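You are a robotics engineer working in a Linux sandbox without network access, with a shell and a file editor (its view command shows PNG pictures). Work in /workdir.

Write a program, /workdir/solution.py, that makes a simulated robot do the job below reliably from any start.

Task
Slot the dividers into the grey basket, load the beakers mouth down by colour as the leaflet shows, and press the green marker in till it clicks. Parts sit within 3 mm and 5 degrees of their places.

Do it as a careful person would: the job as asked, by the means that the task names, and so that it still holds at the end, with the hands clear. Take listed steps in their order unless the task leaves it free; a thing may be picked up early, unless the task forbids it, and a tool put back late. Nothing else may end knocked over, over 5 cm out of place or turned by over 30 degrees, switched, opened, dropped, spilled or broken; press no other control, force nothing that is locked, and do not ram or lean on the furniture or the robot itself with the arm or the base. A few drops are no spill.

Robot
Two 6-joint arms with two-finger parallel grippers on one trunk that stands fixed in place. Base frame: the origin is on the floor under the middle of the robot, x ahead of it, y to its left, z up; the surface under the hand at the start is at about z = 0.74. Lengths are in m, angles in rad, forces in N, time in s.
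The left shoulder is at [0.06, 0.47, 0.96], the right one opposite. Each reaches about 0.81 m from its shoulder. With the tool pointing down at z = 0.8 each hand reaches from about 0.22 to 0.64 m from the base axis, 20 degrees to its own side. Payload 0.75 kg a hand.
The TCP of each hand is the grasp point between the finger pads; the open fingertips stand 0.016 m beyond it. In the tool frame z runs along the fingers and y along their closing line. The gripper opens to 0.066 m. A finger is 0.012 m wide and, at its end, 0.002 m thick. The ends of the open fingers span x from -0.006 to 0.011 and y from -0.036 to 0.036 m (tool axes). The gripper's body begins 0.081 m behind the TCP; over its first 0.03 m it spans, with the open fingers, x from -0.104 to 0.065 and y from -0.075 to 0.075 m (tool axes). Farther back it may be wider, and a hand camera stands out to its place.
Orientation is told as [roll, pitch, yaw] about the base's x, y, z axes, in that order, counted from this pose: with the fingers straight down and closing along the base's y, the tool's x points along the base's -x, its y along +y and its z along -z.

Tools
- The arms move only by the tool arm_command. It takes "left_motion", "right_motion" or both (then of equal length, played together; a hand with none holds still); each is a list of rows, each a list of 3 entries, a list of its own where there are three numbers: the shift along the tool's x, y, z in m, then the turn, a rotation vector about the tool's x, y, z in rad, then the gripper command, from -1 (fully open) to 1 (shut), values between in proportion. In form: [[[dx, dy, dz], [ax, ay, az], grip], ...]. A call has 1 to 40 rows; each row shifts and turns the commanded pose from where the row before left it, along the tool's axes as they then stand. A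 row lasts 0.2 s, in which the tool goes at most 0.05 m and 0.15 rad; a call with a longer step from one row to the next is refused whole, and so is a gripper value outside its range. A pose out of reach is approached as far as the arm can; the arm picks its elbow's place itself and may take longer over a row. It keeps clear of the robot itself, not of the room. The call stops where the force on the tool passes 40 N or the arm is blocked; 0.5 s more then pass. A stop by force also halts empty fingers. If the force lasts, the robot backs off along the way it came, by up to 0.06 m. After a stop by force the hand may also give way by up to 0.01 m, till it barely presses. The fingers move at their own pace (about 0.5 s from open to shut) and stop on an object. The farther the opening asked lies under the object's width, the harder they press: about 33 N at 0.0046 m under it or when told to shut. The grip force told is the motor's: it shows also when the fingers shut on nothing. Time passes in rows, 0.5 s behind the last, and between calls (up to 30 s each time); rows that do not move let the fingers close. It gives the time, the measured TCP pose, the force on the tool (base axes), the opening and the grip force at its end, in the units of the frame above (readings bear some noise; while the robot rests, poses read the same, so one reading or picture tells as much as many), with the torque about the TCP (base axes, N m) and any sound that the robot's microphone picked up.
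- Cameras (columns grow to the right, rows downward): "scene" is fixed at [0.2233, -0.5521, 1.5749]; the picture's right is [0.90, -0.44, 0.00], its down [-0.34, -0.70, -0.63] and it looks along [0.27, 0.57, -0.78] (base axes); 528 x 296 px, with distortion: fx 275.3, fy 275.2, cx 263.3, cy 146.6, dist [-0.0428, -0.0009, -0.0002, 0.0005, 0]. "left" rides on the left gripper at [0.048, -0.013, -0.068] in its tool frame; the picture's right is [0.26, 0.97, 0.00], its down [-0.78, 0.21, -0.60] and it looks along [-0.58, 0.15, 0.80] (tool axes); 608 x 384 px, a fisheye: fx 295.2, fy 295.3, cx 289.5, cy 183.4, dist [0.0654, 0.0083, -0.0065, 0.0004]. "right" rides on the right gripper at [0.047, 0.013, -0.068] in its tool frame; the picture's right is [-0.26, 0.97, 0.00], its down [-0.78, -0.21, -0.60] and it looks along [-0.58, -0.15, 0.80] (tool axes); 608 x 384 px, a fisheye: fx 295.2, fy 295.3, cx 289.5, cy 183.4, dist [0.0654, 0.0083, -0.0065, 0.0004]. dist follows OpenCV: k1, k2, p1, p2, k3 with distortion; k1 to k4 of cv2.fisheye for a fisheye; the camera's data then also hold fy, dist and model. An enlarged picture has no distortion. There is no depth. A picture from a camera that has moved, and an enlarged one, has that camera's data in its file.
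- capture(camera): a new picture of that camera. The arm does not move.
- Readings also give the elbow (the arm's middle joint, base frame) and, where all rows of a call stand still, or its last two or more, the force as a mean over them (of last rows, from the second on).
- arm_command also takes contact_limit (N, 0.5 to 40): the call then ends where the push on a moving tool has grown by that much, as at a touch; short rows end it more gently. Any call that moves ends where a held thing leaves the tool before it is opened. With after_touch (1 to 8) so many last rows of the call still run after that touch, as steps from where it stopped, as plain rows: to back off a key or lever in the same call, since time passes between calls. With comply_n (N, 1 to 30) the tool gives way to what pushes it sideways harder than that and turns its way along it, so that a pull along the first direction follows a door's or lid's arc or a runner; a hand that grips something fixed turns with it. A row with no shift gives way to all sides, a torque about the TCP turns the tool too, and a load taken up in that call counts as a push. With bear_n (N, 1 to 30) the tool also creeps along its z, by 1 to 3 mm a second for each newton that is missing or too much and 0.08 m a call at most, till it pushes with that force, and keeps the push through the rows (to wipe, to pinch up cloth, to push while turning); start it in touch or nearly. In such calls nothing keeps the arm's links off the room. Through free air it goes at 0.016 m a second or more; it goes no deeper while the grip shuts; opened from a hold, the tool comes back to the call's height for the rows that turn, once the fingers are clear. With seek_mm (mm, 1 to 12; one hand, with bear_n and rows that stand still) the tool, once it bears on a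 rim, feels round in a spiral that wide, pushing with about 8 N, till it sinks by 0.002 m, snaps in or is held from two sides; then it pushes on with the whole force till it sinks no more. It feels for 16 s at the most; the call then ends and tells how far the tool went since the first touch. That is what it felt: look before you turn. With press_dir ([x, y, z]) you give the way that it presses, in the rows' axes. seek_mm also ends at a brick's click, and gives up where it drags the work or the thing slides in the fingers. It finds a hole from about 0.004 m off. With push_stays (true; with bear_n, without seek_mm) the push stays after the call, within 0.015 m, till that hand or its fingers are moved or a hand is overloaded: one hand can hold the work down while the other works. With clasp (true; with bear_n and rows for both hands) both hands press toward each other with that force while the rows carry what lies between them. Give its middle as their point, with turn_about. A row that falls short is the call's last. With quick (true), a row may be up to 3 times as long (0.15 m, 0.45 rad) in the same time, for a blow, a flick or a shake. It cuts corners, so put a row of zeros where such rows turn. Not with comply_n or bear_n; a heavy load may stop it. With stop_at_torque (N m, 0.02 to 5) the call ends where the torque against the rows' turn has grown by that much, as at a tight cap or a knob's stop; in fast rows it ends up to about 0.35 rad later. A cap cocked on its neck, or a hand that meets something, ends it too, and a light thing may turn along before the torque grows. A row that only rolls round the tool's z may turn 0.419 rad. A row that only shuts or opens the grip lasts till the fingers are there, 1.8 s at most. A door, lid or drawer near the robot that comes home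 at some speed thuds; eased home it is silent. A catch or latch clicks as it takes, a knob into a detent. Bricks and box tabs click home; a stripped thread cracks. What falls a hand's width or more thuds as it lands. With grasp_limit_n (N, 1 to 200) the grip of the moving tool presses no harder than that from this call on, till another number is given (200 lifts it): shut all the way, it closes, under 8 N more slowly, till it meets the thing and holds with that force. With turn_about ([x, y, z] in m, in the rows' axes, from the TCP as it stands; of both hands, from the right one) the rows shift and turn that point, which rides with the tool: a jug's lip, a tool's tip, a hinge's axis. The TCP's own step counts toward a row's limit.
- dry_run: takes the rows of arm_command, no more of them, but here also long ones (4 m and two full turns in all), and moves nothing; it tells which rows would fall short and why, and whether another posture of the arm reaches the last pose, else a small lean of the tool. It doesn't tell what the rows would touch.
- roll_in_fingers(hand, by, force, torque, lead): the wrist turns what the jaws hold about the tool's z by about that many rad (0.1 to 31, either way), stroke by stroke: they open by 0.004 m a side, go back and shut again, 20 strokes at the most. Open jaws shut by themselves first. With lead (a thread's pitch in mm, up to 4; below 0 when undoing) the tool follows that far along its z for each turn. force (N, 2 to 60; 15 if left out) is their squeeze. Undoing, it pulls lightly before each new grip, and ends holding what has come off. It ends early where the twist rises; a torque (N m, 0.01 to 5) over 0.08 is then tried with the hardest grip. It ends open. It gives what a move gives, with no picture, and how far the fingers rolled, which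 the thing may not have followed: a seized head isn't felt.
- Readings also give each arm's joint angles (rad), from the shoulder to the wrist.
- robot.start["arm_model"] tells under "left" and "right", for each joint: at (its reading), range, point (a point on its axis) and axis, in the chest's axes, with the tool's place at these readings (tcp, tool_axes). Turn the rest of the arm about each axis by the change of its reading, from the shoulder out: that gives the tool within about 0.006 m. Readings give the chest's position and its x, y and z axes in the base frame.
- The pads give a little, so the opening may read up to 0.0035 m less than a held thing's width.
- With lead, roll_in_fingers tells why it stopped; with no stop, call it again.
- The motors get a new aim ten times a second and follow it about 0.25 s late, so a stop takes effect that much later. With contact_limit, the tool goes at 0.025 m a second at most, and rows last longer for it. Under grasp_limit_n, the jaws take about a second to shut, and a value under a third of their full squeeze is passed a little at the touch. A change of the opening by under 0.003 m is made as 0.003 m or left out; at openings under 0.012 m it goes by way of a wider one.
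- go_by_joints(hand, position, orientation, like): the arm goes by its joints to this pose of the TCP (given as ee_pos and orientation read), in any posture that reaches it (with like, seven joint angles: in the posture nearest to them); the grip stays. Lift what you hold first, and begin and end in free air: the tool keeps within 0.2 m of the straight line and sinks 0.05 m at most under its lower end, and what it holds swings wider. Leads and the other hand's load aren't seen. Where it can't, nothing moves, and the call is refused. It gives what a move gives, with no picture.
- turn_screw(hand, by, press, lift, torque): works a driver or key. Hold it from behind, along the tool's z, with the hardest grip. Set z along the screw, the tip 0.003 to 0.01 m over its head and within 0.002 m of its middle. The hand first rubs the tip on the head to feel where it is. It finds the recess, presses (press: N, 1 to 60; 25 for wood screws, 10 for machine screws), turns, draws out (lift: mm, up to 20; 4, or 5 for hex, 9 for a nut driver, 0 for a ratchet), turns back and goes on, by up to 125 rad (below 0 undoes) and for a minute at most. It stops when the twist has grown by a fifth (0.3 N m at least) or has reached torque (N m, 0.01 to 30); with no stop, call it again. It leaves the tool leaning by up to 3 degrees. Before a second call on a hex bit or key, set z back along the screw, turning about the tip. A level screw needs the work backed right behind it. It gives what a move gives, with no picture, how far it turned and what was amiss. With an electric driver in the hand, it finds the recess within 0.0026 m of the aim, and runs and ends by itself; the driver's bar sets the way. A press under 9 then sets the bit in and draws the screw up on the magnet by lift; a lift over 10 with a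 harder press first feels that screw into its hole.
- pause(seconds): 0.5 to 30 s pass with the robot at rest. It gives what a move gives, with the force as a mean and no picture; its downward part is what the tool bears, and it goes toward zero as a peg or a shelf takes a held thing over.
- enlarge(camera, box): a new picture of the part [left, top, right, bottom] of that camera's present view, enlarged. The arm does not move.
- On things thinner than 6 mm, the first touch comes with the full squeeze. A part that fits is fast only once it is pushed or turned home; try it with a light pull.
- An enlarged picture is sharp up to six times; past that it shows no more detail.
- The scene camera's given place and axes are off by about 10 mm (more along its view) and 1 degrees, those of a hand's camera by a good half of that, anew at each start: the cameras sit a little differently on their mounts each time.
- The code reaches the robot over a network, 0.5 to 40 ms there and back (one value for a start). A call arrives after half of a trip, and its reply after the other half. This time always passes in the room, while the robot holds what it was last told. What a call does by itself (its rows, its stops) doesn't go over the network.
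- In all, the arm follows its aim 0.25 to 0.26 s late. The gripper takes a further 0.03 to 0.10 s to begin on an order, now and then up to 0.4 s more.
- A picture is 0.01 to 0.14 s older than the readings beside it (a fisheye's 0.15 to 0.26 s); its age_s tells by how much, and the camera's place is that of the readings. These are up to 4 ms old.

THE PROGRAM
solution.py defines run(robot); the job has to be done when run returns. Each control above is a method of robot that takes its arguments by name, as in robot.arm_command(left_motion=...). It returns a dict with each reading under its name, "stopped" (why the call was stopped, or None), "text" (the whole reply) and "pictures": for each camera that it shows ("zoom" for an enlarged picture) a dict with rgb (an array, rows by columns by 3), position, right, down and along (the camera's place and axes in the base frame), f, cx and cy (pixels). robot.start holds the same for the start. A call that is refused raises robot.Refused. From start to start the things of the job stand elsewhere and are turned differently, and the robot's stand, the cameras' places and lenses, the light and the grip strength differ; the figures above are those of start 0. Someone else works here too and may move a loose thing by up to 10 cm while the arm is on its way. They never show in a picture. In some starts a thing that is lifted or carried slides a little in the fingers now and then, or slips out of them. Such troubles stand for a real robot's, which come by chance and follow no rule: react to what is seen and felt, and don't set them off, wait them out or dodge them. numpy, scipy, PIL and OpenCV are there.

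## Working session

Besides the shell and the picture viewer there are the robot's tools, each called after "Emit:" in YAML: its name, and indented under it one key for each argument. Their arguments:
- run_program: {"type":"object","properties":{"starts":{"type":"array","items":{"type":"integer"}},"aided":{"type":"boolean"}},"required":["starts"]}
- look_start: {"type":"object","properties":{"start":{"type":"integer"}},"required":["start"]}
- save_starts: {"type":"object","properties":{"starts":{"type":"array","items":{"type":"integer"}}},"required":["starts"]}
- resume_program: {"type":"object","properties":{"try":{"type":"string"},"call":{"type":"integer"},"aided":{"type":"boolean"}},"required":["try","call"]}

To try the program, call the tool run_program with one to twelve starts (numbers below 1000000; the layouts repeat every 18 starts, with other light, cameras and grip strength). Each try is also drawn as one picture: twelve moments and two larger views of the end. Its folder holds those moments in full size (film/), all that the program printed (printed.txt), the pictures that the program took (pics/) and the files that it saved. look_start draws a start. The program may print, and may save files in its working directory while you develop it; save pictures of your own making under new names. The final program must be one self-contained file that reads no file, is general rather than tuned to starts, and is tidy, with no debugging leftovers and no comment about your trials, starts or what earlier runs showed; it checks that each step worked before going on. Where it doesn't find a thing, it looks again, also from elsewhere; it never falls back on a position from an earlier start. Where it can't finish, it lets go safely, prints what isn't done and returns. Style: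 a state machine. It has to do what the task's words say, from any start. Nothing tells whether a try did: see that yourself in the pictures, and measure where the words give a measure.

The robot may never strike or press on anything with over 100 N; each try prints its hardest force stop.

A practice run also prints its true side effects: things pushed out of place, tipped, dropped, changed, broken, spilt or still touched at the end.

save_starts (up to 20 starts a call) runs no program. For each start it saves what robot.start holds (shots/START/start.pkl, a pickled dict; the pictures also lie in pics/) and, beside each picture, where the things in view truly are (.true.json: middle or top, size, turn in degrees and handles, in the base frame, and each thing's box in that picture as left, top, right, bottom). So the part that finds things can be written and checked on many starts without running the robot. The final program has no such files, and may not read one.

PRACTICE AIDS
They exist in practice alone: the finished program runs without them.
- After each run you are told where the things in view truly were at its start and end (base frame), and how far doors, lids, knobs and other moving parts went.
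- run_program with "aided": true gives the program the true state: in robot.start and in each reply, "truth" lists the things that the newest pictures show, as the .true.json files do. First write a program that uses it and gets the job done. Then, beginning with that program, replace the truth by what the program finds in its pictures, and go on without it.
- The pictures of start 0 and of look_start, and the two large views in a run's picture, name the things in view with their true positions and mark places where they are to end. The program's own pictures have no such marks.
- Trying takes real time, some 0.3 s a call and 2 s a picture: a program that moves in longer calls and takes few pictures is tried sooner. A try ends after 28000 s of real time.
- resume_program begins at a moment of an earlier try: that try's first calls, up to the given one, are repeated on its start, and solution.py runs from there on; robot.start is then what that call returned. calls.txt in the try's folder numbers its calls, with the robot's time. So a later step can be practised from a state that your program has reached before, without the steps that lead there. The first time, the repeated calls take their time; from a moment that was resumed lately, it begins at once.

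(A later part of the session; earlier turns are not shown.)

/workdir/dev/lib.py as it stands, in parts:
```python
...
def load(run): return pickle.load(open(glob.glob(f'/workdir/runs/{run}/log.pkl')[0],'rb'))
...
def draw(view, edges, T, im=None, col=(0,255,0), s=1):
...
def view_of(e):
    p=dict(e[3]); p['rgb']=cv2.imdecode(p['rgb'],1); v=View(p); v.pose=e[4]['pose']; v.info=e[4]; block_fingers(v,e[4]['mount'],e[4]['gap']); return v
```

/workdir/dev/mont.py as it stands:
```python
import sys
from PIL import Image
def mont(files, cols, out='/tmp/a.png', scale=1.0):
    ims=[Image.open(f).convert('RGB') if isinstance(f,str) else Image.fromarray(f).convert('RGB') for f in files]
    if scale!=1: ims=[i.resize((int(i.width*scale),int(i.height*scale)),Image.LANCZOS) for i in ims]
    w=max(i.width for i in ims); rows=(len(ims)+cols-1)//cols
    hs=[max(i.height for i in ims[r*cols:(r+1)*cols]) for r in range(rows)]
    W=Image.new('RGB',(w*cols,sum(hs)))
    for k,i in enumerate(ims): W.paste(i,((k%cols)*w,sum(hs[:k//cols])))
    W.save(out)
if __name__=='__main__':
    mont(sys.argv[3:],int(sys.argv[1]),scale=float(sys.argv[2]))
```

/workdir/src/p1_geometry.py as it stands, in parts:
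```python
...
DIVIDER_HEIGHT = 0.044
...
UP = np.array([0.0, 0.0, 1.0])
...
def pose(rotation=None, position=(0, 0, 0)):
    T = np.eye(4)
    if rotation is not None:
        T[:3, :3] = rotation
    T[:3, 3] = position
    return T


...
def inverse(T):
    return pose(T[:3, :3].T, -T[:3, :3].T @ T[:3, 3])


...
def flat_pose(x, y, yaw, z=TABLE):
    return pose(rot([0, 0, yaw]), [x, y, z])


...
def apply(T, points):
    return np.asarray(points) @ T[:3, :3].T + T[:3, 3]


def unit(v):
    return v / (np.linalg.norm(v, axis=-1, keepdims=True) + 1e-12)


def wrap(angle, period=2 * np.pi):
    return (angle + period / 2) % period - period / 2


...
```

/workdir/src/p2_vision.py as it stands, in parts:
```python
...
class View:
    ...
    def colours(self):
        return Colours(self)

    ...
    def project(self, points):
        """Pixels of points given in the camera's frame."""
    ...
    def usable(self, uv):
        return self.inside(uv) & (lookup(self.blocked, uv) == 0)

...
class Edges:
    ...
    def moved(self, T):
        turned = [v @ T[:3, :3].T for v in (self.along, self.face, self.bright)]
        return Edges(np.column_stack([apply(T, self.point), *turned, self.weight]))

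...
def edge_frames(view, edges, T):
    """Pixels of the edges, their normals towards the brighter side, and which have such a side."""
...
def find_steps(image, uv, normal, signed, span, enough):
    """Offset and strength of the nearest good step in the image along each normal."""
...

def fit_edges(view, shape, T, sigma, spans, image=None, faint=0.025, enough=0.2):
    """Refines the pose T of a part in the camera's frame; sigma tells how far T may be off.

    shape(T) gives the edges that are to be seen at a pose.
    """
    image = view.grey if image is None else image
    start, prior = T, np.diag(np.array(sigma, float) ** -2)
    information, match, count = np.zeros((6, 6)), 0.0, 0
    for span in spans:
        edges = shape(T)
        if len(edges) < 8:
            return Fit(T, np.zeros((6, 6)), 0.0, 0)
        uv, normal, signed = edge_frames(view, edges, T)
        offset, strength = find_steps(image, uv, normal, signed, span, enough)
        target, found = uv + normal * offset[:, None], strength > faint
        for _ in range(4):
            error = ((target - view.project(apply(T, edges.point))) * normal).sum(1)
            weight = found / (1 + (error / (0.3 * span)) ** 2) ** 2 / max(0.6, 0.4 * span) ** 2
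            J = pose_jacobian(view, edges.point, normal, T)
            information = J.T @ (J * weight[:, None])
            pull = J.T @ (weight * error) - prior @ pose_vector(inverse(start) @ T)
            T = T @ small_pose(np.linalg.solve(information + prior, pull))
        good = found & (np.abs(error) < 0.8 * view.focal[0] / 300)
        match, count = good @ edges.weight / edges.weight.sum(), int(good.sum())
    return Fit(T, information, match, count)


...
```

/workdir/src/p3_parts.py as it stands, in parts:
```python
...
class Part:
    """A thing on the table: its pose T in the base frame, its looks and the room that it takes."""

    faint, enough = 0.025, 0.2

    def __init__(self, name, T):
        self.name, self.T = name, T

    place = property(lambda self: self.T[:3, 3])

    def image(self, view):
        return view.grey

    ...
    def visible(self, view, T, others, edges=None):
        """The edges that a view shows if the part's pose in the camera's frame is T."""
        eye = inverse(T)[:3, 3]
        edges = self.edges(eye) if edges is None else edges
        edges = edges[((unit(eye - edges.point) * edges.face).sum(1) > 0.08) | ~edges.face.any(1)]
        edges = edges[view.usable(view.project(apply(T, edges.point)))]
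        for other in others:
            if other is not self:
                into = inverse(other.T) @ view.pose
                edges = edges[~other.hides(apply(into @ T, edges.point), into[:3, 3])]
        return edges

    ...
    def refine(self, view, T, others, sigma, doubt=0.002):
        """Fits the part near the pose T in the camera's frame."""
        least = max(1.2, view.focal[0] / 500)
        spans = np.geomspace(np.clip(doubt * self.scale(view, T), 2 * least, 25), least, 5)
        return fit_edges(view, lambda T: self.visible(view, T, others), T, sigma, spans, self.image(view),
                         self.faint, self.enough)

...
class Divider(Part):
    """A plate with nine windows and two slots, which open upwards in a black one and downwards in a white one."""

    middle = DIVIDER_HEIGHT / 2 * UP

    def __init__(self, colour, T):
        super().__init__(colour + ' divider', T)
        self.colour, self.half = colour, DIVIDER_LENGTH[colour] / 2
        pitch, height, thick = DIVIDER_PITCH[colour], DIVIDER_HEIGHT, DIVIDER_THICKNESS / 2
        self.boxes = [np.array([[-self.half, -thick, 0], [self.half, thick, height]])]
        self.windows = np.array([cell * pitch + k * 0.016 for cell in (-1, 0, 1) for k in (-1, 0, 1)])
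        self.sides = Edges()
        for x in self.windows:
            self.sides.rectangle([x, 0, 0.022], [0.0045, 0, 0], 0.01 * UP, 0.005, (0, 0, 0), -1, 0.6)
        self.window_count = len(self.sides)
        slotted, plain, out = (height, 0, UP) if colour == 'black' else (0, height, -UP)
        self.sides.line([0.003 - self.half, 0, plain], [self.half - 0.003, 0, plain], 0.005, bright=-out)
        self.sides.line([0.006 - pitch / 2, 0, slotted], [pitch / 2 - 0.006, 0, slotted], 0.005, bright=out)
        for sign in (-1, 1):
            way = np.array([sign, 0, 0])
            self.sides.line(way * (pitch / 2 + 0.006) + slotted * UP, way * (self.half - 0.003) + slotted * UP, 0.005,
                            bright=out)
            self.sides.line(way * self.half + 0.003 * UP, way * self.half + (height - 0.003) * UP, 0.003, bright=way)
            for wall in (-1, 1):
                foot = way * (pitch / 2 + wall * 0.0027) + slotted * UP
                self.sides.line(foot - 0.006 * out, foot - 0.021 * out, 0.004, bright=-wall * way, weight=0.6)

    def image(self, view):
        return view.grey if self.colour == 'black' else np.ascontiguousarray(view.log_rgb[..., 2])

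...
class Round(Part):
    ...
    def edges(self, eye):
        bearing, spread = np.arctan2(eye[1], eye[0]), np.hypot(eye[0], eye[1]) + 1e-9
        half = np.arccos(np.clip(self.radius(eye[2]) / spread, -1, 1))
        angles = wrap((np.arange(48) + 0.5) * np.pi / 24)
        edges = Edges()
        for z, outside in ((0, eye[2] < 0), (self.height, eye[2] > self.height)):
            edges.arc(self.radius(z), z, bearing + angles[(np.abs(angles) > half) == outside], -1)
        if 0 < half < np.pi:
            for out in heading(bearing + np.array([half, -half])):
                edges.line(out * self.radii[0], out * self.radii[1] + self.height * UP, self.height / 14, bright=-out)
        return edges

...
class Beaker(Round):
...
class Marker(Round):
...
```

Emit:
run_program:
  starts: [12]
  aided: true

```text
start 12: the program ran to its end; ended at 571 s after 447 calls; force stops 0; side effects: none; picture: runs/011_start12/film.png
truly, at the start (base frame, m): grey beaker basket middle [0.409, 0.058, 0.766], turned -90.0 degrees; long black divider middle [0.446, 0.386, 0.768], turned -122.0 degrees; short white divider middle [0.49, 0.359, 0.768], turned 58.0 degrees; long black divider middle [0.534, 0.331, 0.768], turned -122.0 degrees; short white divider middle [0.578, 0.304, 0.768], turned 58.0 degrees; blue beaker middle [0.319, -0.137, 0.784], turned 78.0 degrees; blue beaker middle [0.435, -0.24, 0.784], turned 105.0 degrees; blue beaker middle [0.53, -0.364, 0.784], turned 87.0 degrees; yellow beaker middle [0.283, -0.243, 0.784], turned 91.0 degrees; yellow beaker middle [0.445, -0.336, 0.784], turned 90.0 degrees; yellow beaker middle [0.517, -0.152, 0.784], turned 92.0 degrees; red beaker middle [0.333, -0.354, 0.784], turned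 102.0 degrees; red beaker middle [0.433, -0.124, 0.784], turned 82.0 degrees; red beaker middle [0.546, -0.234, 0.784], turned 93.0 degrees; green marker middle [0.331, 0.291, 0.756], turned -104.0 degrees; marker block middle [0.331, 0.291, 0.747], turned -104.0 degrees
truly, at the end (base frame, m): grey beaker basket middle [0.411, 0.047, 0.766], turned -89.0 degrees; long black divider middle [0.458, 0.048, 0.768], turned -89.0 degrees; short white divider middle [0.425, 0.009, 0.796], turned -179.0 degrees; long black divider middle [0.369, 0.032, 0.772], turned 89.0 degrees; short white divider middle [0.424, 0.085, 0.783], turned 1.0 degrees; blue beaker middle [0.492, -0.025, 0.79], turned 73.0 degrees; blue beaker middle [0.489, 0.052, 0.79], turned 125.0 degrees; blue beaker middle [0.53, -0.364, 0.784], turned 87.0 degrees; yellow beaker middle [0.421, -0.025, 0.79], turned 97.0 degrees; yellow beaker middle [0.445, -0.336, 0.784], turned 90.0 degrees; yellow beaker middle [0.517, -0.152, 0.784], turned 92.0 degrees; red beaker middle [0.353, 0.059, 0.813], turned 137.0 degrees; red beaker middle [0.433, -0.124, 0.784], turned 82.0 degrees; red beaker middle [0.546, -0.234, 0.784], turned 93.0 degrees; green marker middle [0.299, 0.056, 0.804], turned -74.0 degrees; marker block middle [0.331, 0.291, 0.747], turned -104.0 degrees
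```

```bash
cd /workdir && cat runs/$(ls runs | tail -1)/say.txt | cut -c1-150 | tail -n +17 | sed 's/  */ /g'
```

```text
 119.5 fit black divider 0.40 71 [-5.37 -0.14 1.61 0.32 -0.12 -0.43]
 123.7 grip 0.003 31.4 [-0.43 -0.35 -1.21 0.13 -0.18 0.06]
 124.7 fit black divider 0.63 32 [-0.76 0.37 -0.16 0.16 -0.97 0.27]
 129.6 fit black divider 0.87 37 [-1.28 0.23 -1.03 -0.49 -0.85 -0.13]
 134.2 basket left doubt 0.7 0.2 match 0.95 n 591 surprise 2.0
 134.2 fit black divider 0.87 39 [-0.88 -0.33 -1.15 -0.39 -0.88 -0.13]
 138.9 fit black divider 0.75 173 [-6.77 7.2 -4.24 1.11 0.81 1.15]
 149.1 pre True [ 0.48 -0.15 1.15 -0.24 -0.08 0.09]
 150.1 basket left doubt 0.5 0.2 match 0.96 n 461 surprise 1.3
 150.1 fit black divider 0.89 38 [-1.17 0.24 -0.59 -0.43 -1. 0. ]
 151.6 in 0.036 [-0.63 1.37 -3.85 0.17 0.32 0.07] [1.9, -1.9, 1.9]
 153.3 in 0.018 [-0.38 1.88 -3.71 0.3 0.18 0.21] [1.5, -1.8, 1.2]
 155.0 in -0.002 [ 0.25 -0.39 -2.63 -0.06 0.16 0.06] [-5.7, 4.4, 3.2]
 156.0 fit black divider 0.30 19 [-2.24 -0.2 0.42 -1.1 -0.52 -0.57]
 161.7 basket left doubt 0.4 0.2 match 0.92 n 688 surprise 7.5
 161.7 fit black divider 0.38 65 [-1.6 1.39 3.11 2.03 0.44 -0.15]
 167.9 fit black divider 0.57 96 [-0.51 -1.75 -2.79 0.33 -0.6 -0.06]
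 170.9 fit black divider 0.71 129 [-3.65 -1.2 -3.62 -0.98 -0.12 -0.15]
 176.2 grip 0.003 31.1 [-1.59 0.74 -1.49 0.21 0.32 0.1 ]
 177.2 fit black divider 0.24 14 [ 1.51 -0.63 -1.32 -0.7 0.19 0.29]
 182.1 fit black divider 0.27 14 [ 0.23 0.08 -0.58 0.65 0.42 0.11]
 189.5 basket left doubt 0.7 0.2 match 0.90 n 530 surprise 6.8
 189.5 fit black divider 0.33 19 [ 0.37 0.18 0.99 1.3 0.15 -0.56]
 194.2 pre True [ 0.26 0.06 0.22 -0.01 0.07 0.31]
 195.2 basket left doubt 0.5 0.1 match 0.90 n 395 surprise 5.0
 195.2 fit black divider 0.44 23 [ 2.02 0.74 -0.02 0.93 0.34 1.41]
 196.9 in 0.036 [-0.64 1.17 -3.69 0.16 0.22 0.36] [1.8, -0.9, 4.8]
 198.6 in 0.018 [-1.65 1.96 -5.16 0.55 0.45 0.16] [-0.5, 1.2, 9.8]
 200.6 in -0.002 [ -6.7 8.57 -25. 2.2 1.54 -0.13] [-4.0, 5.3, 22.8]
 201.6 fit black divider 0.21 10 [-0.16 0.36 -1.58 0.5 0.12 0.19]
 207.3 basket left doubt 0.4 0.1 match 0.89 n 557 surprise 8.7
 207.3 fit black divider 0.36 59 [-0.33 0.8 -0.02 2.53 -0.05 0.47]
 216.8 fit white divider 0.66 100 [ 0.48 -0.3 2.23 -0.08 0.22 -0.19]
 219.6 fit white divider 0.77 131 [ 0.09 0.04 -1.15 -0.07 1.27 0.16]
 225.7 grip 0.003 31.3 [-0.72 0.22 0.34 0.17 0.05 0.06]
 226.7 fit white divider 0.92 37 [ 0.85 -1.08 -0.44 0.11 0.25 0.08]
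 231.8 fit white divider 0.89 35 [ 0.4 -1.3 -0.11 -0.34 0.04 0.01]
 243.3 basket left doubt 0.5 0.2 match 0.83 n 446 surprise 4.9
 243.3 fit white divider 0.79 30 [ 1.21 -0.76 -1.41 -0.42 0.22 0.05]
 247.8 fit white divider 0.81 187 [3.14 3.55 1.92 0.6 0.33 0.59]
 257.8 pre True [-0.23 -0.35 0.13 0.03 0.07 -0.06]
 258.8 basket left doubt 0.4 0.1 match 0.89 n 389 surprise 6.0
 258.8 fit white divider 0.24 11 [ 4.47 -1.9 1.9 0.07 0.36 -0.26]
 260.5 in 0.036 [-0.46 -0.12 -1.31 0.05 0.18 -0.05] [1.1, -1.7, 0.8]
 262.0 in 0.018 [ -2.16 2. -10.04 0.63 0.57 -0.08] [1.0, 1.0, 10.8]
 264.2 in -0.002 [ -7.21 4.83 -28.28 1.78 1.66 -0.16] [-8.2, 10.3, 21.9]
 265.2 fit white divider 0.64 24 [-2.99 -2.03 -0.73 -1.54 -0.7 1.4 ]
 270.9 basket left doubt 0.3 0.1 match 0.78 n 434 surprise 7.3
 270.9 fit white divider 0.50 74 [-0.71 -0.06 1.78 1.42 0.86 0.79]
 284.4 fit white divider 0.99 150 [0.13 0.78 1.45 3.04 0.38 0.21]
 287.2 fit white divider 0.97 172 [-0.09 1.56 -1.12 5.05 0.66 -0.02]
 290.4 grip 0.003 31.1 [-1.03 -0.74 -0.65 -0.07 0.04 -0.08]
 291.4 fit white divider 0.92 49 [ 2.05 -1.06 -1.06 -0.62 0.14 0.03]
 296.6 fit white divider 0.53 31 [ 1.75 0.23 -1.43 1.18 0.31 0.26]
 300.8 basket left doubt 0.4 0.1 match 0.88 n 338 surprise 10.4
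 300.8 fit white divider 0.87 45 [ 0.97 -0.77 -0.67 -0.3 0.09 0.16]
 305.4 pre True [-0.06 0.55 -0.48 0.04 0.07 0.21]
 306.4 basket left doubt 0.4 0.1 match 0.81 n 254 surprise 12.2
 306.4 fit white divider 0.89 46 [ 0.7 -0.72 -1.01 -0.06 0.43 0.13]
 308.1 in 0.036 [-0.49 0.27 -0.39 0.02 0.08 0.12] [-0.4, -3.3, 2.1]
 309.6 in 0.018 [-0.59 0.87 -1.09 0.06 0.13 0.29] [0.0, -2.3, 1.7]
 311.4 in -0.002 [ -4.7 3.6 -16.79 0.66 1.31 0.42] [-4.5, 3.1, 18.5]
 312.4 fit white divider 0.81 31 [-1.55 -0.97 3.15 0.96 0.86 -0.86]
 318.1 basket left doubt 0.4 0.1 match 0.86 n 366 surprise 18.6
 318.1 fit white divider 0.78 95 [-0.16 4.68 0.47 3.8 -0.01 -0.42]
 324.0 beaker tilt 0.2
 330.3 fit blue beaker 0.82 49 [ 1.43 1.03 1.19 0.71 -1.09 -0. ]
 335.2 fit blue beaker 0.62 45 [-0.07 -0.5 1.87 0.68 -1.08 0. ]
 337.2 grip 0.0477 8.9 [-0.3 0.59 0.25 0.14 0.16 0.13]
 338.3 fit blue beaker 0.74 42 [ 0.62 -1.08 2.08 1.57 -1.5 -0. ]
 342.1 fit blue beaker 0.75 47 [ 1.42 -0.05 1.12 0.77 -0.64 -0. ]
 345.6 basket right doubt 1.0 0.1 match 0.80 n 204 surprise 13.0
 345.6 fit blue beaker 0.65 37 [ 0.49 -1.42 -0.07 1.17 -0.47 0. ]
 349.5 basket right doubt 1.0 0.1 match 0.74 n 153 surprise 13.5
 349.5 fit blue beaker 0.62 35 [ 0.5 -1.47 2. 0.83 -1.47 0.01]
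 351.2 in [ 0.43 1.22 2.04 0.16 -0.13 0.24]
 355.7 down True [-1.25 0.27 -0.34 -0.01 0.21 0.05] [0.9, 0.2, 2.2]
 357.9 fit blue beaker 0.50 31 [ 0.5 -1.31 1.56 0.82 0.01 -0. ]
 362.5 basket right doubt 0.9 0.1 match 0.77 n 231 surprise 13.9
 362.5 fit blue beaker 0.75 40 [-0.85 -1.1 2.23 0.86 0.26 0. ]
 364.9 beaker tilt 0.48
 370.4 fit blue beaker 0.98 40 [ 1.4 0.25 2.21 0.07 -1.18 0. ]
 380.7 fit blue beaker 0.71 42 [ 0.4 0.54 2.02 0.59 -1.3 -0. ]
 382.3 grip 0.0462 13.4 [ 0.17 -0.06 -0.58 -0.48 -0.49 0.07]
 383.3 fit blue beaker 0.74 34 [-0.77 0.47 2.49 1.48 0.12 -0.01]
 387.2 fit blue beaker 0.76 35 [-0.86 0.68 2.86 1.47 0.22 0.01]
 391.5 basket right doubt 1.1 0.1 match 0.84 n 52 surprise 7.6
 391.5 fit blue beaker 0.68 32 [-0.62 0.77 2.5 1.33 0.07 0.03]
 398.2 basket right doubt 1.0 0.1 match 0.81 n 106 surprise 11.7
 398.2 fit blue beaker 0.70 33 [-0.57 0.15 2.3 0.95 -0.38 0. ]
 399.9 in [-1.23 -0.88 -7.47 -0.38 0.49 -0.05]
 410.3 down False [ 0.34 1.17 1.23 0.43 -0.14 -0.03] [-5.9, -7.4, 2.8]
 413.1 fit blue beaker 0.65 35 [-0.55 0.21 0.74 0.33 -0.99 -0. ]
 417.7 basket right doubt 1.1 0.1 match 0.90 n 117 surprise 10.4
 417.7 fit blue beaker 0.85 22 [-1.23 1.47 0. 0.56 -0.02 0. ]
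 420.1 beaker tilt 0.0
 426.4 fit yellow beaker 0.80 61 [ 1.89 1.21 1.62 0.38 -1.27 -0. ]
 430.0 fit yellow beaker 0.72 53 [-0.32 -0.09 1.32 0.51 -1.01 -0. ]
 431.4 grip 0.0459 23.7 [ 0.43 0.21 0.59 0.06 -0.12 -0.04]
 432.5 fit yellow beaker 0.78 45 [ 0.31 -0.22 2.31 1.19 -1.85 -0. ]
 436.4 fit yellow beaker 0.67 39 [ 0.95 0.34 2.26 0.67 -1.07 -0. ]
 440.2 basket right doubt 0.5 0.1 match 0.70 n 213 surprise 14.7
 440.2 fit yellow beaker 0.90 53 [ 0.11 -1.11 2.84 0.36 -2.36 0. ]
 443.9 basket right doubt 0.5 0.1 match 0.67 n 164 surprise 15.3
 443.9 fit yellow beaker 0.59 34 [-0.78 -0.93 2.05 0.47 -1.05 0. ]
 445.6 in [ 0.95 0.95 -0.3 0.29 -0.24 0.1 ]
 448.5 down True [-0.12 0.13 0.34 0.03 0.08 0.09] [6.3, 6.8, 0.8]
 450.2 fit yellow beaker 0.61 42 [-0.59 0.41 2.19 1.67 -0.7 -0. ]
 454.6 basket right doubt 0.5 0.1 match 0.72 n 269 surprise 15.0
 454.6 fit yellow beaker 0.58 44 [-1.54 -1.59 6.64 0.85 -1.05 0. ]
 457.1 beaker tilt 0.1
 463.4 fit red beaker 0.84 64 [ 1.17 1.26 2.11 0.28 -1.3 -0. ]
 470.0 fit red beaker 0.75 56 [ 0.2 -0.34 2.1 0.29 -1.37 -0. ]
 471.6 grip 0.0462 14.2 [-1.25 -0.16 -1.52 -0.3 0.25 -0.08]
 472.7 fit red beaker 0.78 47 [ 0.75 -0.25 2.66 0.42 -1.54 0. ]
 476.6 fit red beaker 0.67 40 [ 0.97 -0.15 2.87 0.47 -1.47 0. ]
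 481.5 basket right doubt 0.5 0.1 match 0.77 n 143 surprise 15.1
 481.5 fit red beaker 0.67 40 [ 1.5 0.11 -2.07 1.15 -2.35 -0. ]
 488.9 basket right doubt 0.5 0.1 match 0.81 n 153 surprise 15.1
 488.9 fit red beaker 0.55 33 [ 0.49 -0. -1.11 1.65 -1.94 0.01]
 490.6 in [ 0.09 -0.66 -3.72 -0.35 0.16 -0.18]
 501.9 down False [ 0.47 -1.68 -0.8 -0.39 0.2 -0.21] [-0.8, 4.7, 18.2]
 503.9 fit red beaker 0.22 15 [ 0.62 0.15 1.17 -0.77 -0.33 0. ]
 509.2 basket right doubt 0.5 0.1 match 0.49 n 168 surprise 12.4
 509.2 fit red beaker 0.24 16 [-0.27 0.34 3.07 -1.04 -0.41 0. ]
 510.8 cells [array([492.95, -15.38]), array([492.89, 59.62]), array([422.95, -15.43]), array([352.89, 59.51])]
 522.0 fit green marker 0.96 73 [ 3.06 0.05 -2.1 0.51 -1.35 -0.01]
 528.3 grip 0.0204 [-0.59 0.08 0.96 0.08 0.05 0.14]
 533.5 fit green marker 1.00 30 [ 1.48 -0.9 -2.07 0.04 0.02 0. ]
 538.9 basket left doubt 0.4 0.1 match 0.63 n 165 surprise 10.4
 538.9 fit green marker 0.83 25 [ 0.68 -0.41 -2.06 -0.36 -0.09 0. ]
 544.5 pre True
 545.5 basket left doubt 0.5 0.1 match 0.52 n 39 surprise 9.3
 545.5 fit green marker 0.83 24 [ 0.15 0.54 -1.27 -0.33 0.02 0. ]
 547.0 press 0.006 [ -1.29 -0.65 -10.57 0.09 0.24 -0.05] [-0.5, 2.5, 15.4]
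 548.3 press 0.002 [ -1.94 0.79 -10.39 0.37 0.58 0.08] [-1.4, 3.9, 17.6]
 550.0 press -0.003 [ -2.4 1.97 -10.38 0.89 0.7 0.09] [-1.9, 6.2, 20.4]
 552.1 press -0.008 [ -3.51 4.39 -10.09 1.35 0.99 -0.13] [-0.9, 7.7, 23.9]
 554.7 press -0.014 [-5.28 6.83 -9.1 2.21 1.39 -0.04] [-1.2, 6.7, 24.7]
 557.6 press -0.022 [-6.2 8.51 -4.99 2.62 1.56 -0.12] [-2.1, 7.0, 25.7]
 560.9 press -0.03 [-7.26 10.53 -2.93 2.97 2.07 -0.13] [-4.3, 9.3, 31.9]
 565.3 fit green marker 0.71 54 [-1.06 -1.9 10.44 1.28 -0.31 0. ]
 571.4 wall 244
```

```bash
cd /workdir/dev && cat >> lib.py <<'E'
def fits_of(log):
    out=[];v=None
    for e in log:
        if e[0]=='view': v=e
        if e[0]=='note' and e[1]=='part': out.append((v,)+e[2:])
    return out
def make(name,T):
    return Divider(name.split()[0],T) if 'divider' in name else Marker(T) if 'marker' in name else Beaker(name.split()[0],T)
def bright(im,g=0.6): return np.uint8(255*(im/255.)**g)
E
python3 - <<'E'
from lib import *
log=load('011_start12'); F=fits_of(log); ims=[]
for k in (0,1,2,4,5,8):
    e,name,T0,T=F[k]; v=view_of(e); p=make(name,T); Tc=inverse(v.pose)@T; print(k,e[4]['clock'],name)
    ims.append(draw(v,p.visible(v,Tc,[]),Tc,bright(v.rgb)))
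mont(ims,2)
E
```

```text
0 116.7 black divider
1 119.5 black divider
2 124.7 black divider
4 134.2 black divider
5 138.9 black divider
8 161.7 black divider
```

View /tmp/a.png

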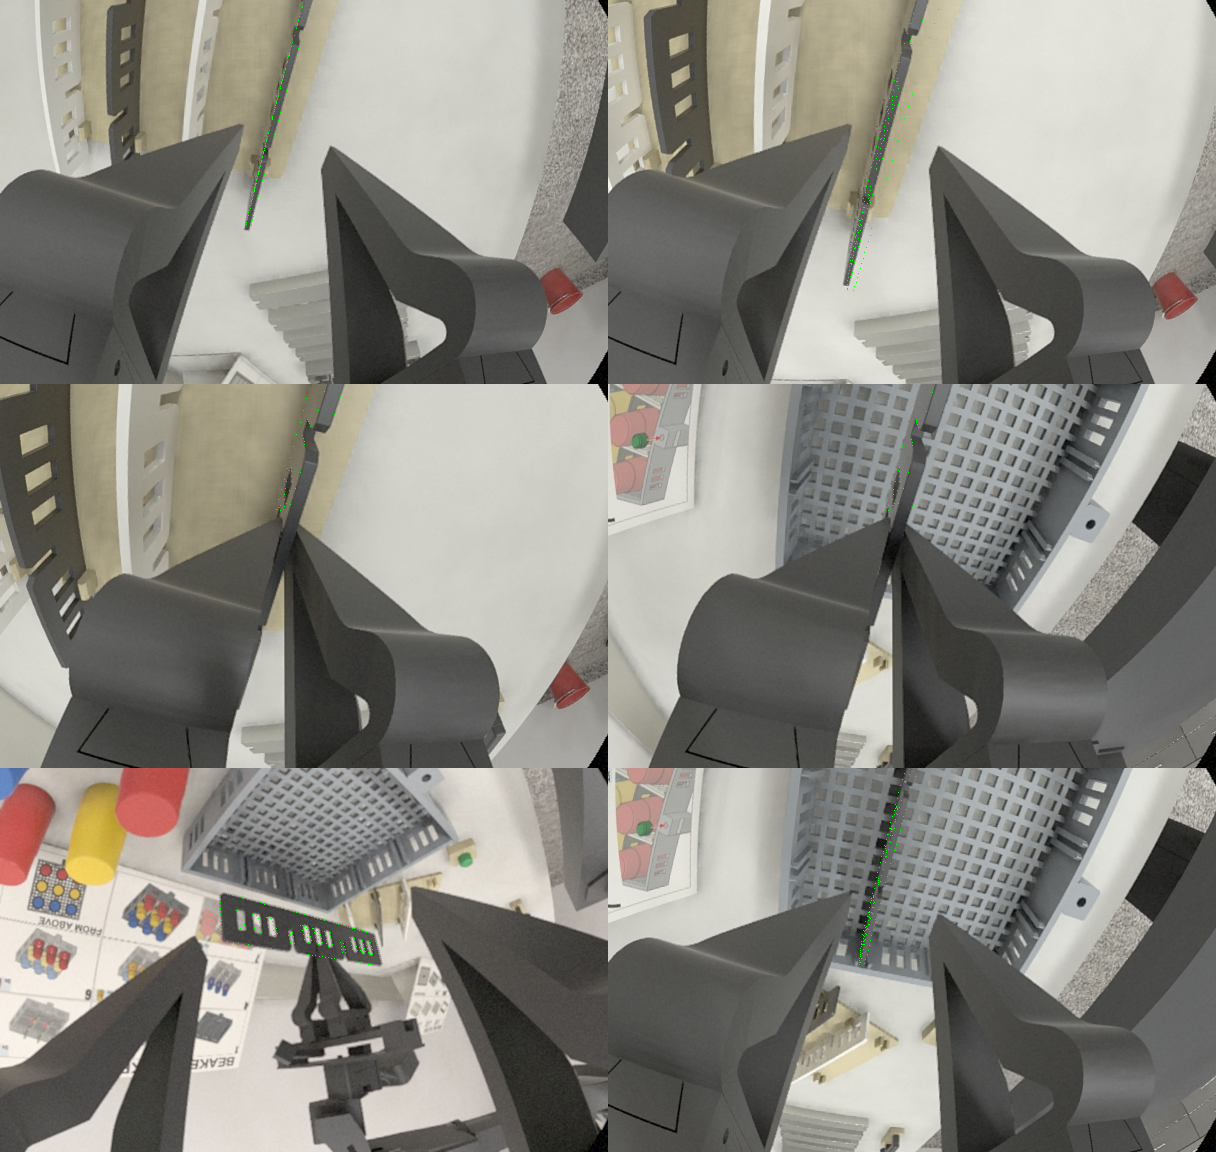

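```bash
cd /workdir/dev && python3 - <<'E'
from lib import *
log=load('011_start12'); F=fits_of(log); ims=[]
for t in (207.3,318.1,338.3,391.5,362.5,533.5):
    e,name,T0,T=min(F,key=lambda f:abs(f[0][4]['clock']-t)); v=view_of(e); p=make(name,T); Tc=inverse(v.pose)@T
    ims.append(cv2.resize(draw(v,p.visible(v,Tc,[]),Tc,cv2.resize(bright(v.rgb,0.8),None,fx=2,fy=2),s=2),None,fx=.5,fy=.5,interpolation=cv2.INTER_AREA))
    tr=[x for x in e[5] if 'divider' in x['name'] or 'basket' in x['name']]
    if t<320: print([(x['name'][:11],x['centre'],x['yaw'],x['tilt']) for x in tr])
mont(ims,2)
E
```

```text
[('grey beaker', [0.41, 0.058, 0.766], -90.0, 0), ('long black ', [0.458, 0.059, 0.768], -90.0, 0), ('short white', [0.489, 0.359, 0.768], 58.0, 180), ('long black ', [0.391, 0.047, 0.792], 90.0, 13), ('short white', [0.578, 0.304, 0.768], 58.0, 180)]
[('grey beaker', [0.413, 0.055, 0.766], -90.0, 0), ('long black ', [0.46, 0.055, 0.768], -90.0, 1), ('short white', [0.426, 0.017, 0.796], -180.0, 170), ('long black ', [0.37, 0.044, 0.772], 88.0, 90), ('short white', [0.426, 0.093, 0.783], 0.0, 177)]
```

View /tmp/a.png

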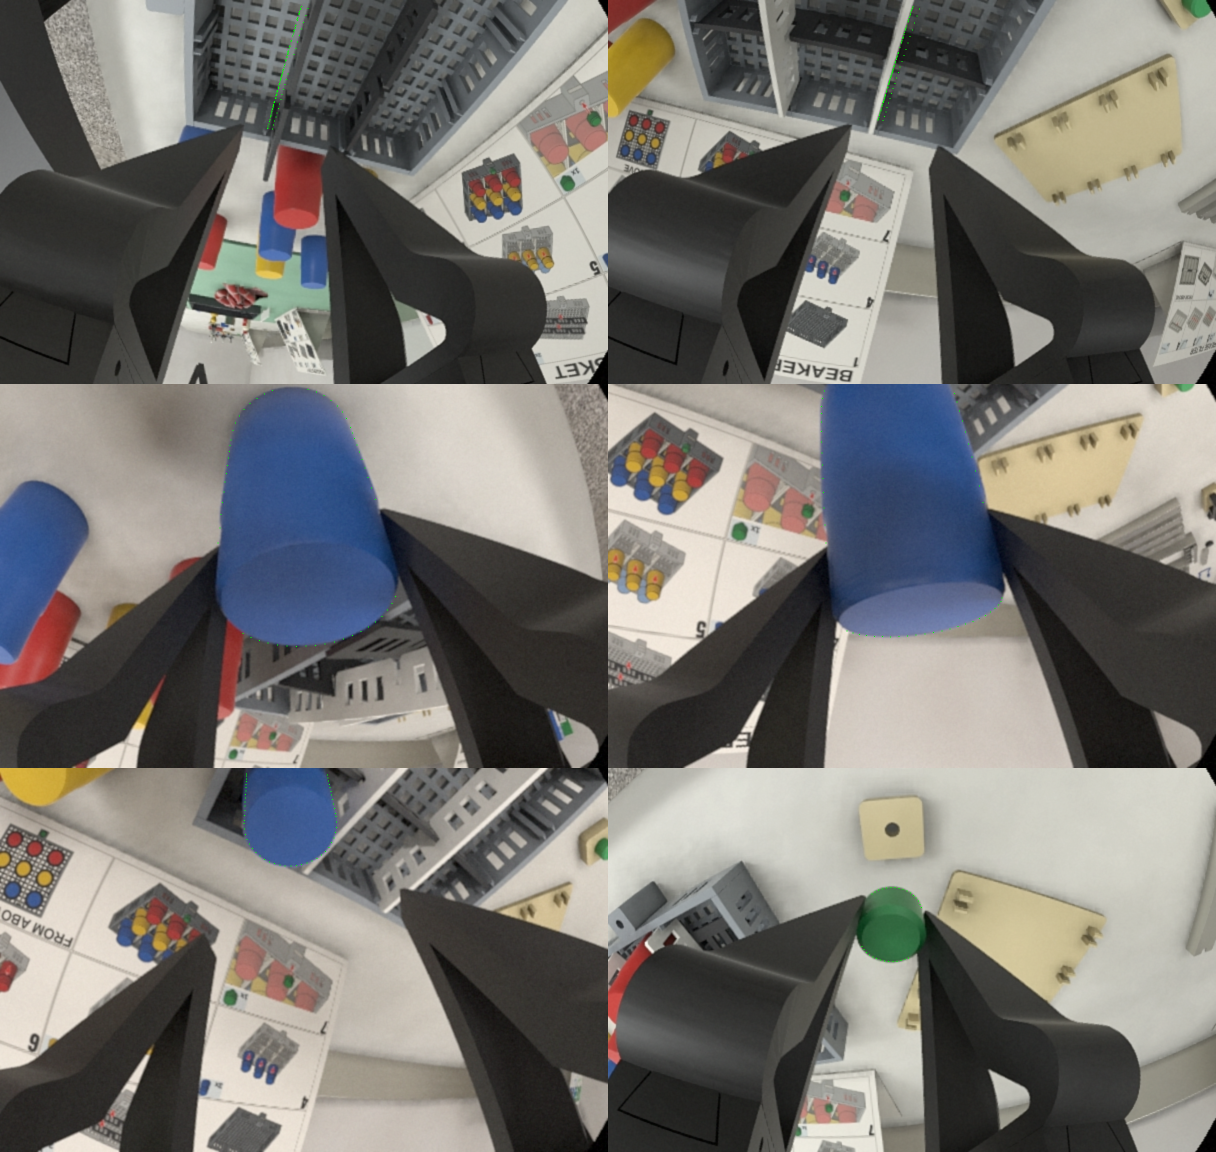

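```bash
cd /workdir && python3 - <<'E'
s=open('src/p2_vision.py').read()
s=s.replace('''    start, prior = T, np.diag(np.array(sigma, float) ** -2)
''','''    start, prior = T, sureness(*sigma) if np.ndim(sigma) == 1 else sigma
''').replace('''def fit_edges(view''','''def sureness(*sigma):
    """The information matrix of a pose with these doubts along and about its axes."""
    return np.diag(np.array(sigma, float) ** -2)


def fit_edges(view''')
open('src/p2_vision.py','w').write(s)
s=open('src/p3_parts.py').read()
s=s.replace('''        edges = edges[view.usable(view.project(apply(T, edges.point)))]
        for other''','''        edges = edges[view.usable(view.project(apply(T, edges.point)))]
        if self.spacing:
            placed = edges.moved(T)
            length = np.linalg.norm(view.project(placed.point + self.spacing * placed.along) - view.project(placed.point), axis=1)
            edges = edges[(edges.point @ [711.3, 1013.7, 1309.1]) % 1 < length / 2.5]
        for other''')
s=s.replace("    faint, enough = 0.025, 0.2\n","    faint, enough, spacing = 0.025, 0.2, 0\n")
s=s.replace('''    middle = DIVIDER_HEIGHT / 2 * UP

    def __init__(self, colour, T):''','''    middle, spacing = DIVIDER_HEIGHT / 2 * UP, 0.0015

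    def __init__(self, colour, T):''')
a=s.index("        for x in self.windows:"); b=s.index("    def image(self, view):\n        return view.grey if self.colour")
blk=s[a:b].replace("0.005, (0, 0, 0)","self.spacing, (0, 0, 0)").replace(", 0.005, bright",", self.spacing, bright").replace("slotted * UP, 0.005,","slotted * UP, self.spacing,").replace("UP, 0.003, bright","UP, self.spacing, bright").replace("out, 0.004, bright","out, self.spacing, bright").replace("        self.window_count = len(self.sides)\n","")
s=s[:a]+blk+s[b:]
s=s.replace("angles = wrap((np.arange(48) + 0.5) * np.pi / 24)","angles = wrap((np.arange(72) + 0.5) * np.pi / 36)").replace("self.height / 14","self.radii[0] / 10")
open('src/p3_parts.py','w').write(s)
E
cd dev; cat > t_b.py <<'E'
from lib import *
log=load('011_start12'); F=[f for f in fits_of(log) if 'beaker' in f[1] and f[0][4]['clock']<480]
V=[view_of(f[0]) for f in F]
for r0,r1 in ((0.0285,0.022),(0.0285,0.0225),(0.0285,0.023),(0.028,0.0225),(0.028,0.023),(0.0283,0.0233),(0.0275,0.0225),(0.029,0.023)):
    R=[]
    for v,(e,name,T0,T) in zip(V,F):
        p=make(name,T); p.radii=(r0,r1); Tc=inverse(v.pose)@T0; f=p.refine(v,Tc,[],[0.004]*3+[0.03]*3,0.004); W=v.pose@f.T
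        ed=p.visible(v,f.T,[]); uv,n,sg=edge_frames(v,ed,f.T); off,st=find_steps(p.image(v),uv,n,sg,2,0.5)
        d=apply(inverse(T0),v.pose[:3,3]); u=unit(d[:2]); ax=(inverse(T0)@W)[:2,2]
        R.append([f.match,np.median(np.abs(off)),(W[2,3]-T0[2,3])*1e3,np.degrees(ax@u),(inverse(T0)@W)[:2,3]@u*1e3])
    print(r0,r1,np.median(R,0),np.std(R,0))
E
python3 t_b.py
```

```text
0.0285 0.022 [0.77 0.29 2.28 1.66 0.09] [0.11 0.17 1.63 0.77 1.08]
0.0285 0.0225 [ 0.77  0.29  1.57  1.55 -0.23] [0.12 0.17 1.58 0.83 1.09]
0.0285 0.023 [ 0.77  0.32  0.83  1.04 -0.43] [0.12 0.18 1.73 0.86 1.11]
0.028 0.0225 [0.75 0.33 1.94 1.23 0.24] [0.13 0.19 1.27 0.95 1.01]
0.028 0.023 [0.71 0.37 1.2  0.93 0.11] [0.13 0.23 1.65 0.92 1.17]
0.0283 0.0233 [ 0.75  0.31  0.55  0.65 -0.5 ] [0.13 0.19 1.85 0.88 1.27]
0.0275 0.0225 [0.68 0.37 2.28 1.08 1.3 ] [0.14 0.23 1.44 1.05 1.16]
0.029 0.023 [ 0.74  0.33  0.6   1.07 -1.33] [0.11 0.17 1.76 0.74 1.26]
```

```bash
cd /workdir/dev; cat > t_b2.py <<'E'
from lib import *
log=load('011_start12'); F=[f for f in fits_of(log) if 'beaker' in f[1]]
for t in (330.3,335.2,370.4,380.7,426.4,430.0,463.4,470.0):
    e,name,T0,T=min(F,key=lambda f:abs(f[0][4]['clock']-t)); v=view_of(e); p=make(name,T); p.radii=(0.0285,0.0225)
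    f=p.refine(v,inverse(v.pose)@flat_pose(*T[:2,3],0),[],[0.004,0.004,1e-5,1e-5,1e-5,1e-5],0.004)
    ed=p.visible(v,f.T,[]); uv,n,sg=edge_frames(v,ed,f.T); off,st=find_steps(p.image(v),uv,n,sg,5,0.5); offg,_=find_steps(v.grey,uv,n,sg&False,5,0.2)
    d=np.linalg.norm(apply(f.T,ed.point),axis=1); mm=-off*d/295*1e3; mg=-offg*d/295*1e3; z=ed.point[:,2]
    bins=[z==0]+[(z>a)&(z<a+0.0145) for a in np.arange(0,0.08,0.0145)]+[z>0.0879]
    print(name[:3],np.array([mm[b].mean() if b.any() else np.nan for b in bins]),np.array([np.median(mg[b]) if b.any() else np.nan for b in bins]))
e=min(F,key=lambda f:abs(f[0][4]['clock']-380.7))[0]; e2=min(F,key=lambda f:abs(f[0][4]['clock']-470))[0]
ims=[]
for x in (e,e2):
    v=view_of(x); c='blue' if x is e else 'red'; ims+= [v.rgb[:300,150:450],np.uint8(np.clip(v.colours.strength[c][:300,150:450]*100+40,0,255))]
mont(ims,4)
E
python3 t_b2.py
```

```text
blu [-0.89 -0.52 -0.24  0.06  0.37  0.11 -0.2  -0.21] [-0.75 -0.2   0.11  0.31  0.67  0.46  0.09  0.01]
blu [-0.08 -0.05  0.28  0.51  0.75  0.3   0.4   0.47] [ 0.15 -0.    0.47  0.76  0.95  0.44  0.47  0.54]
blu [ nan  nan  nan 0.67 0.79 0.3  0.26 0.03] [ nan  nan  nan 0.98 1.07 0.4  0.53 0.57]
blu [-0.52 -0.29 -0.07  0.2   0.45  0.06  0.01 -0.06] [-0.76 -0.64  0.01  0.42  0.68  0.41  0.08  0.14]
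yel [-1.2  -0.67 -0.34  0.04  0.3   0.2  -0.19 -0.11] [-0.61  0.23  0.48  0.52  0.63  0.64  0.17  0.2 ]
yel [-0.08  0.03  0.37  0.64  0.85  0.44  0.33 -0.09] [0.29 0.36 0.72 0.97 1.07 0.64 0.55 0.11]
red [-0.83 -0.31 -0.    0.29  0.66  0.46  0.07 -0.07] [-0.67 -0.22  0.18  0.52  0.82  0.67  0.33  0.18]
red [-0.04  0.15  0.53  0.79  1.07  0.59  0.52  0.46] [ 0.14 -0.16  0.59  0.9   1.21  0.73  0.57  0.73]
```

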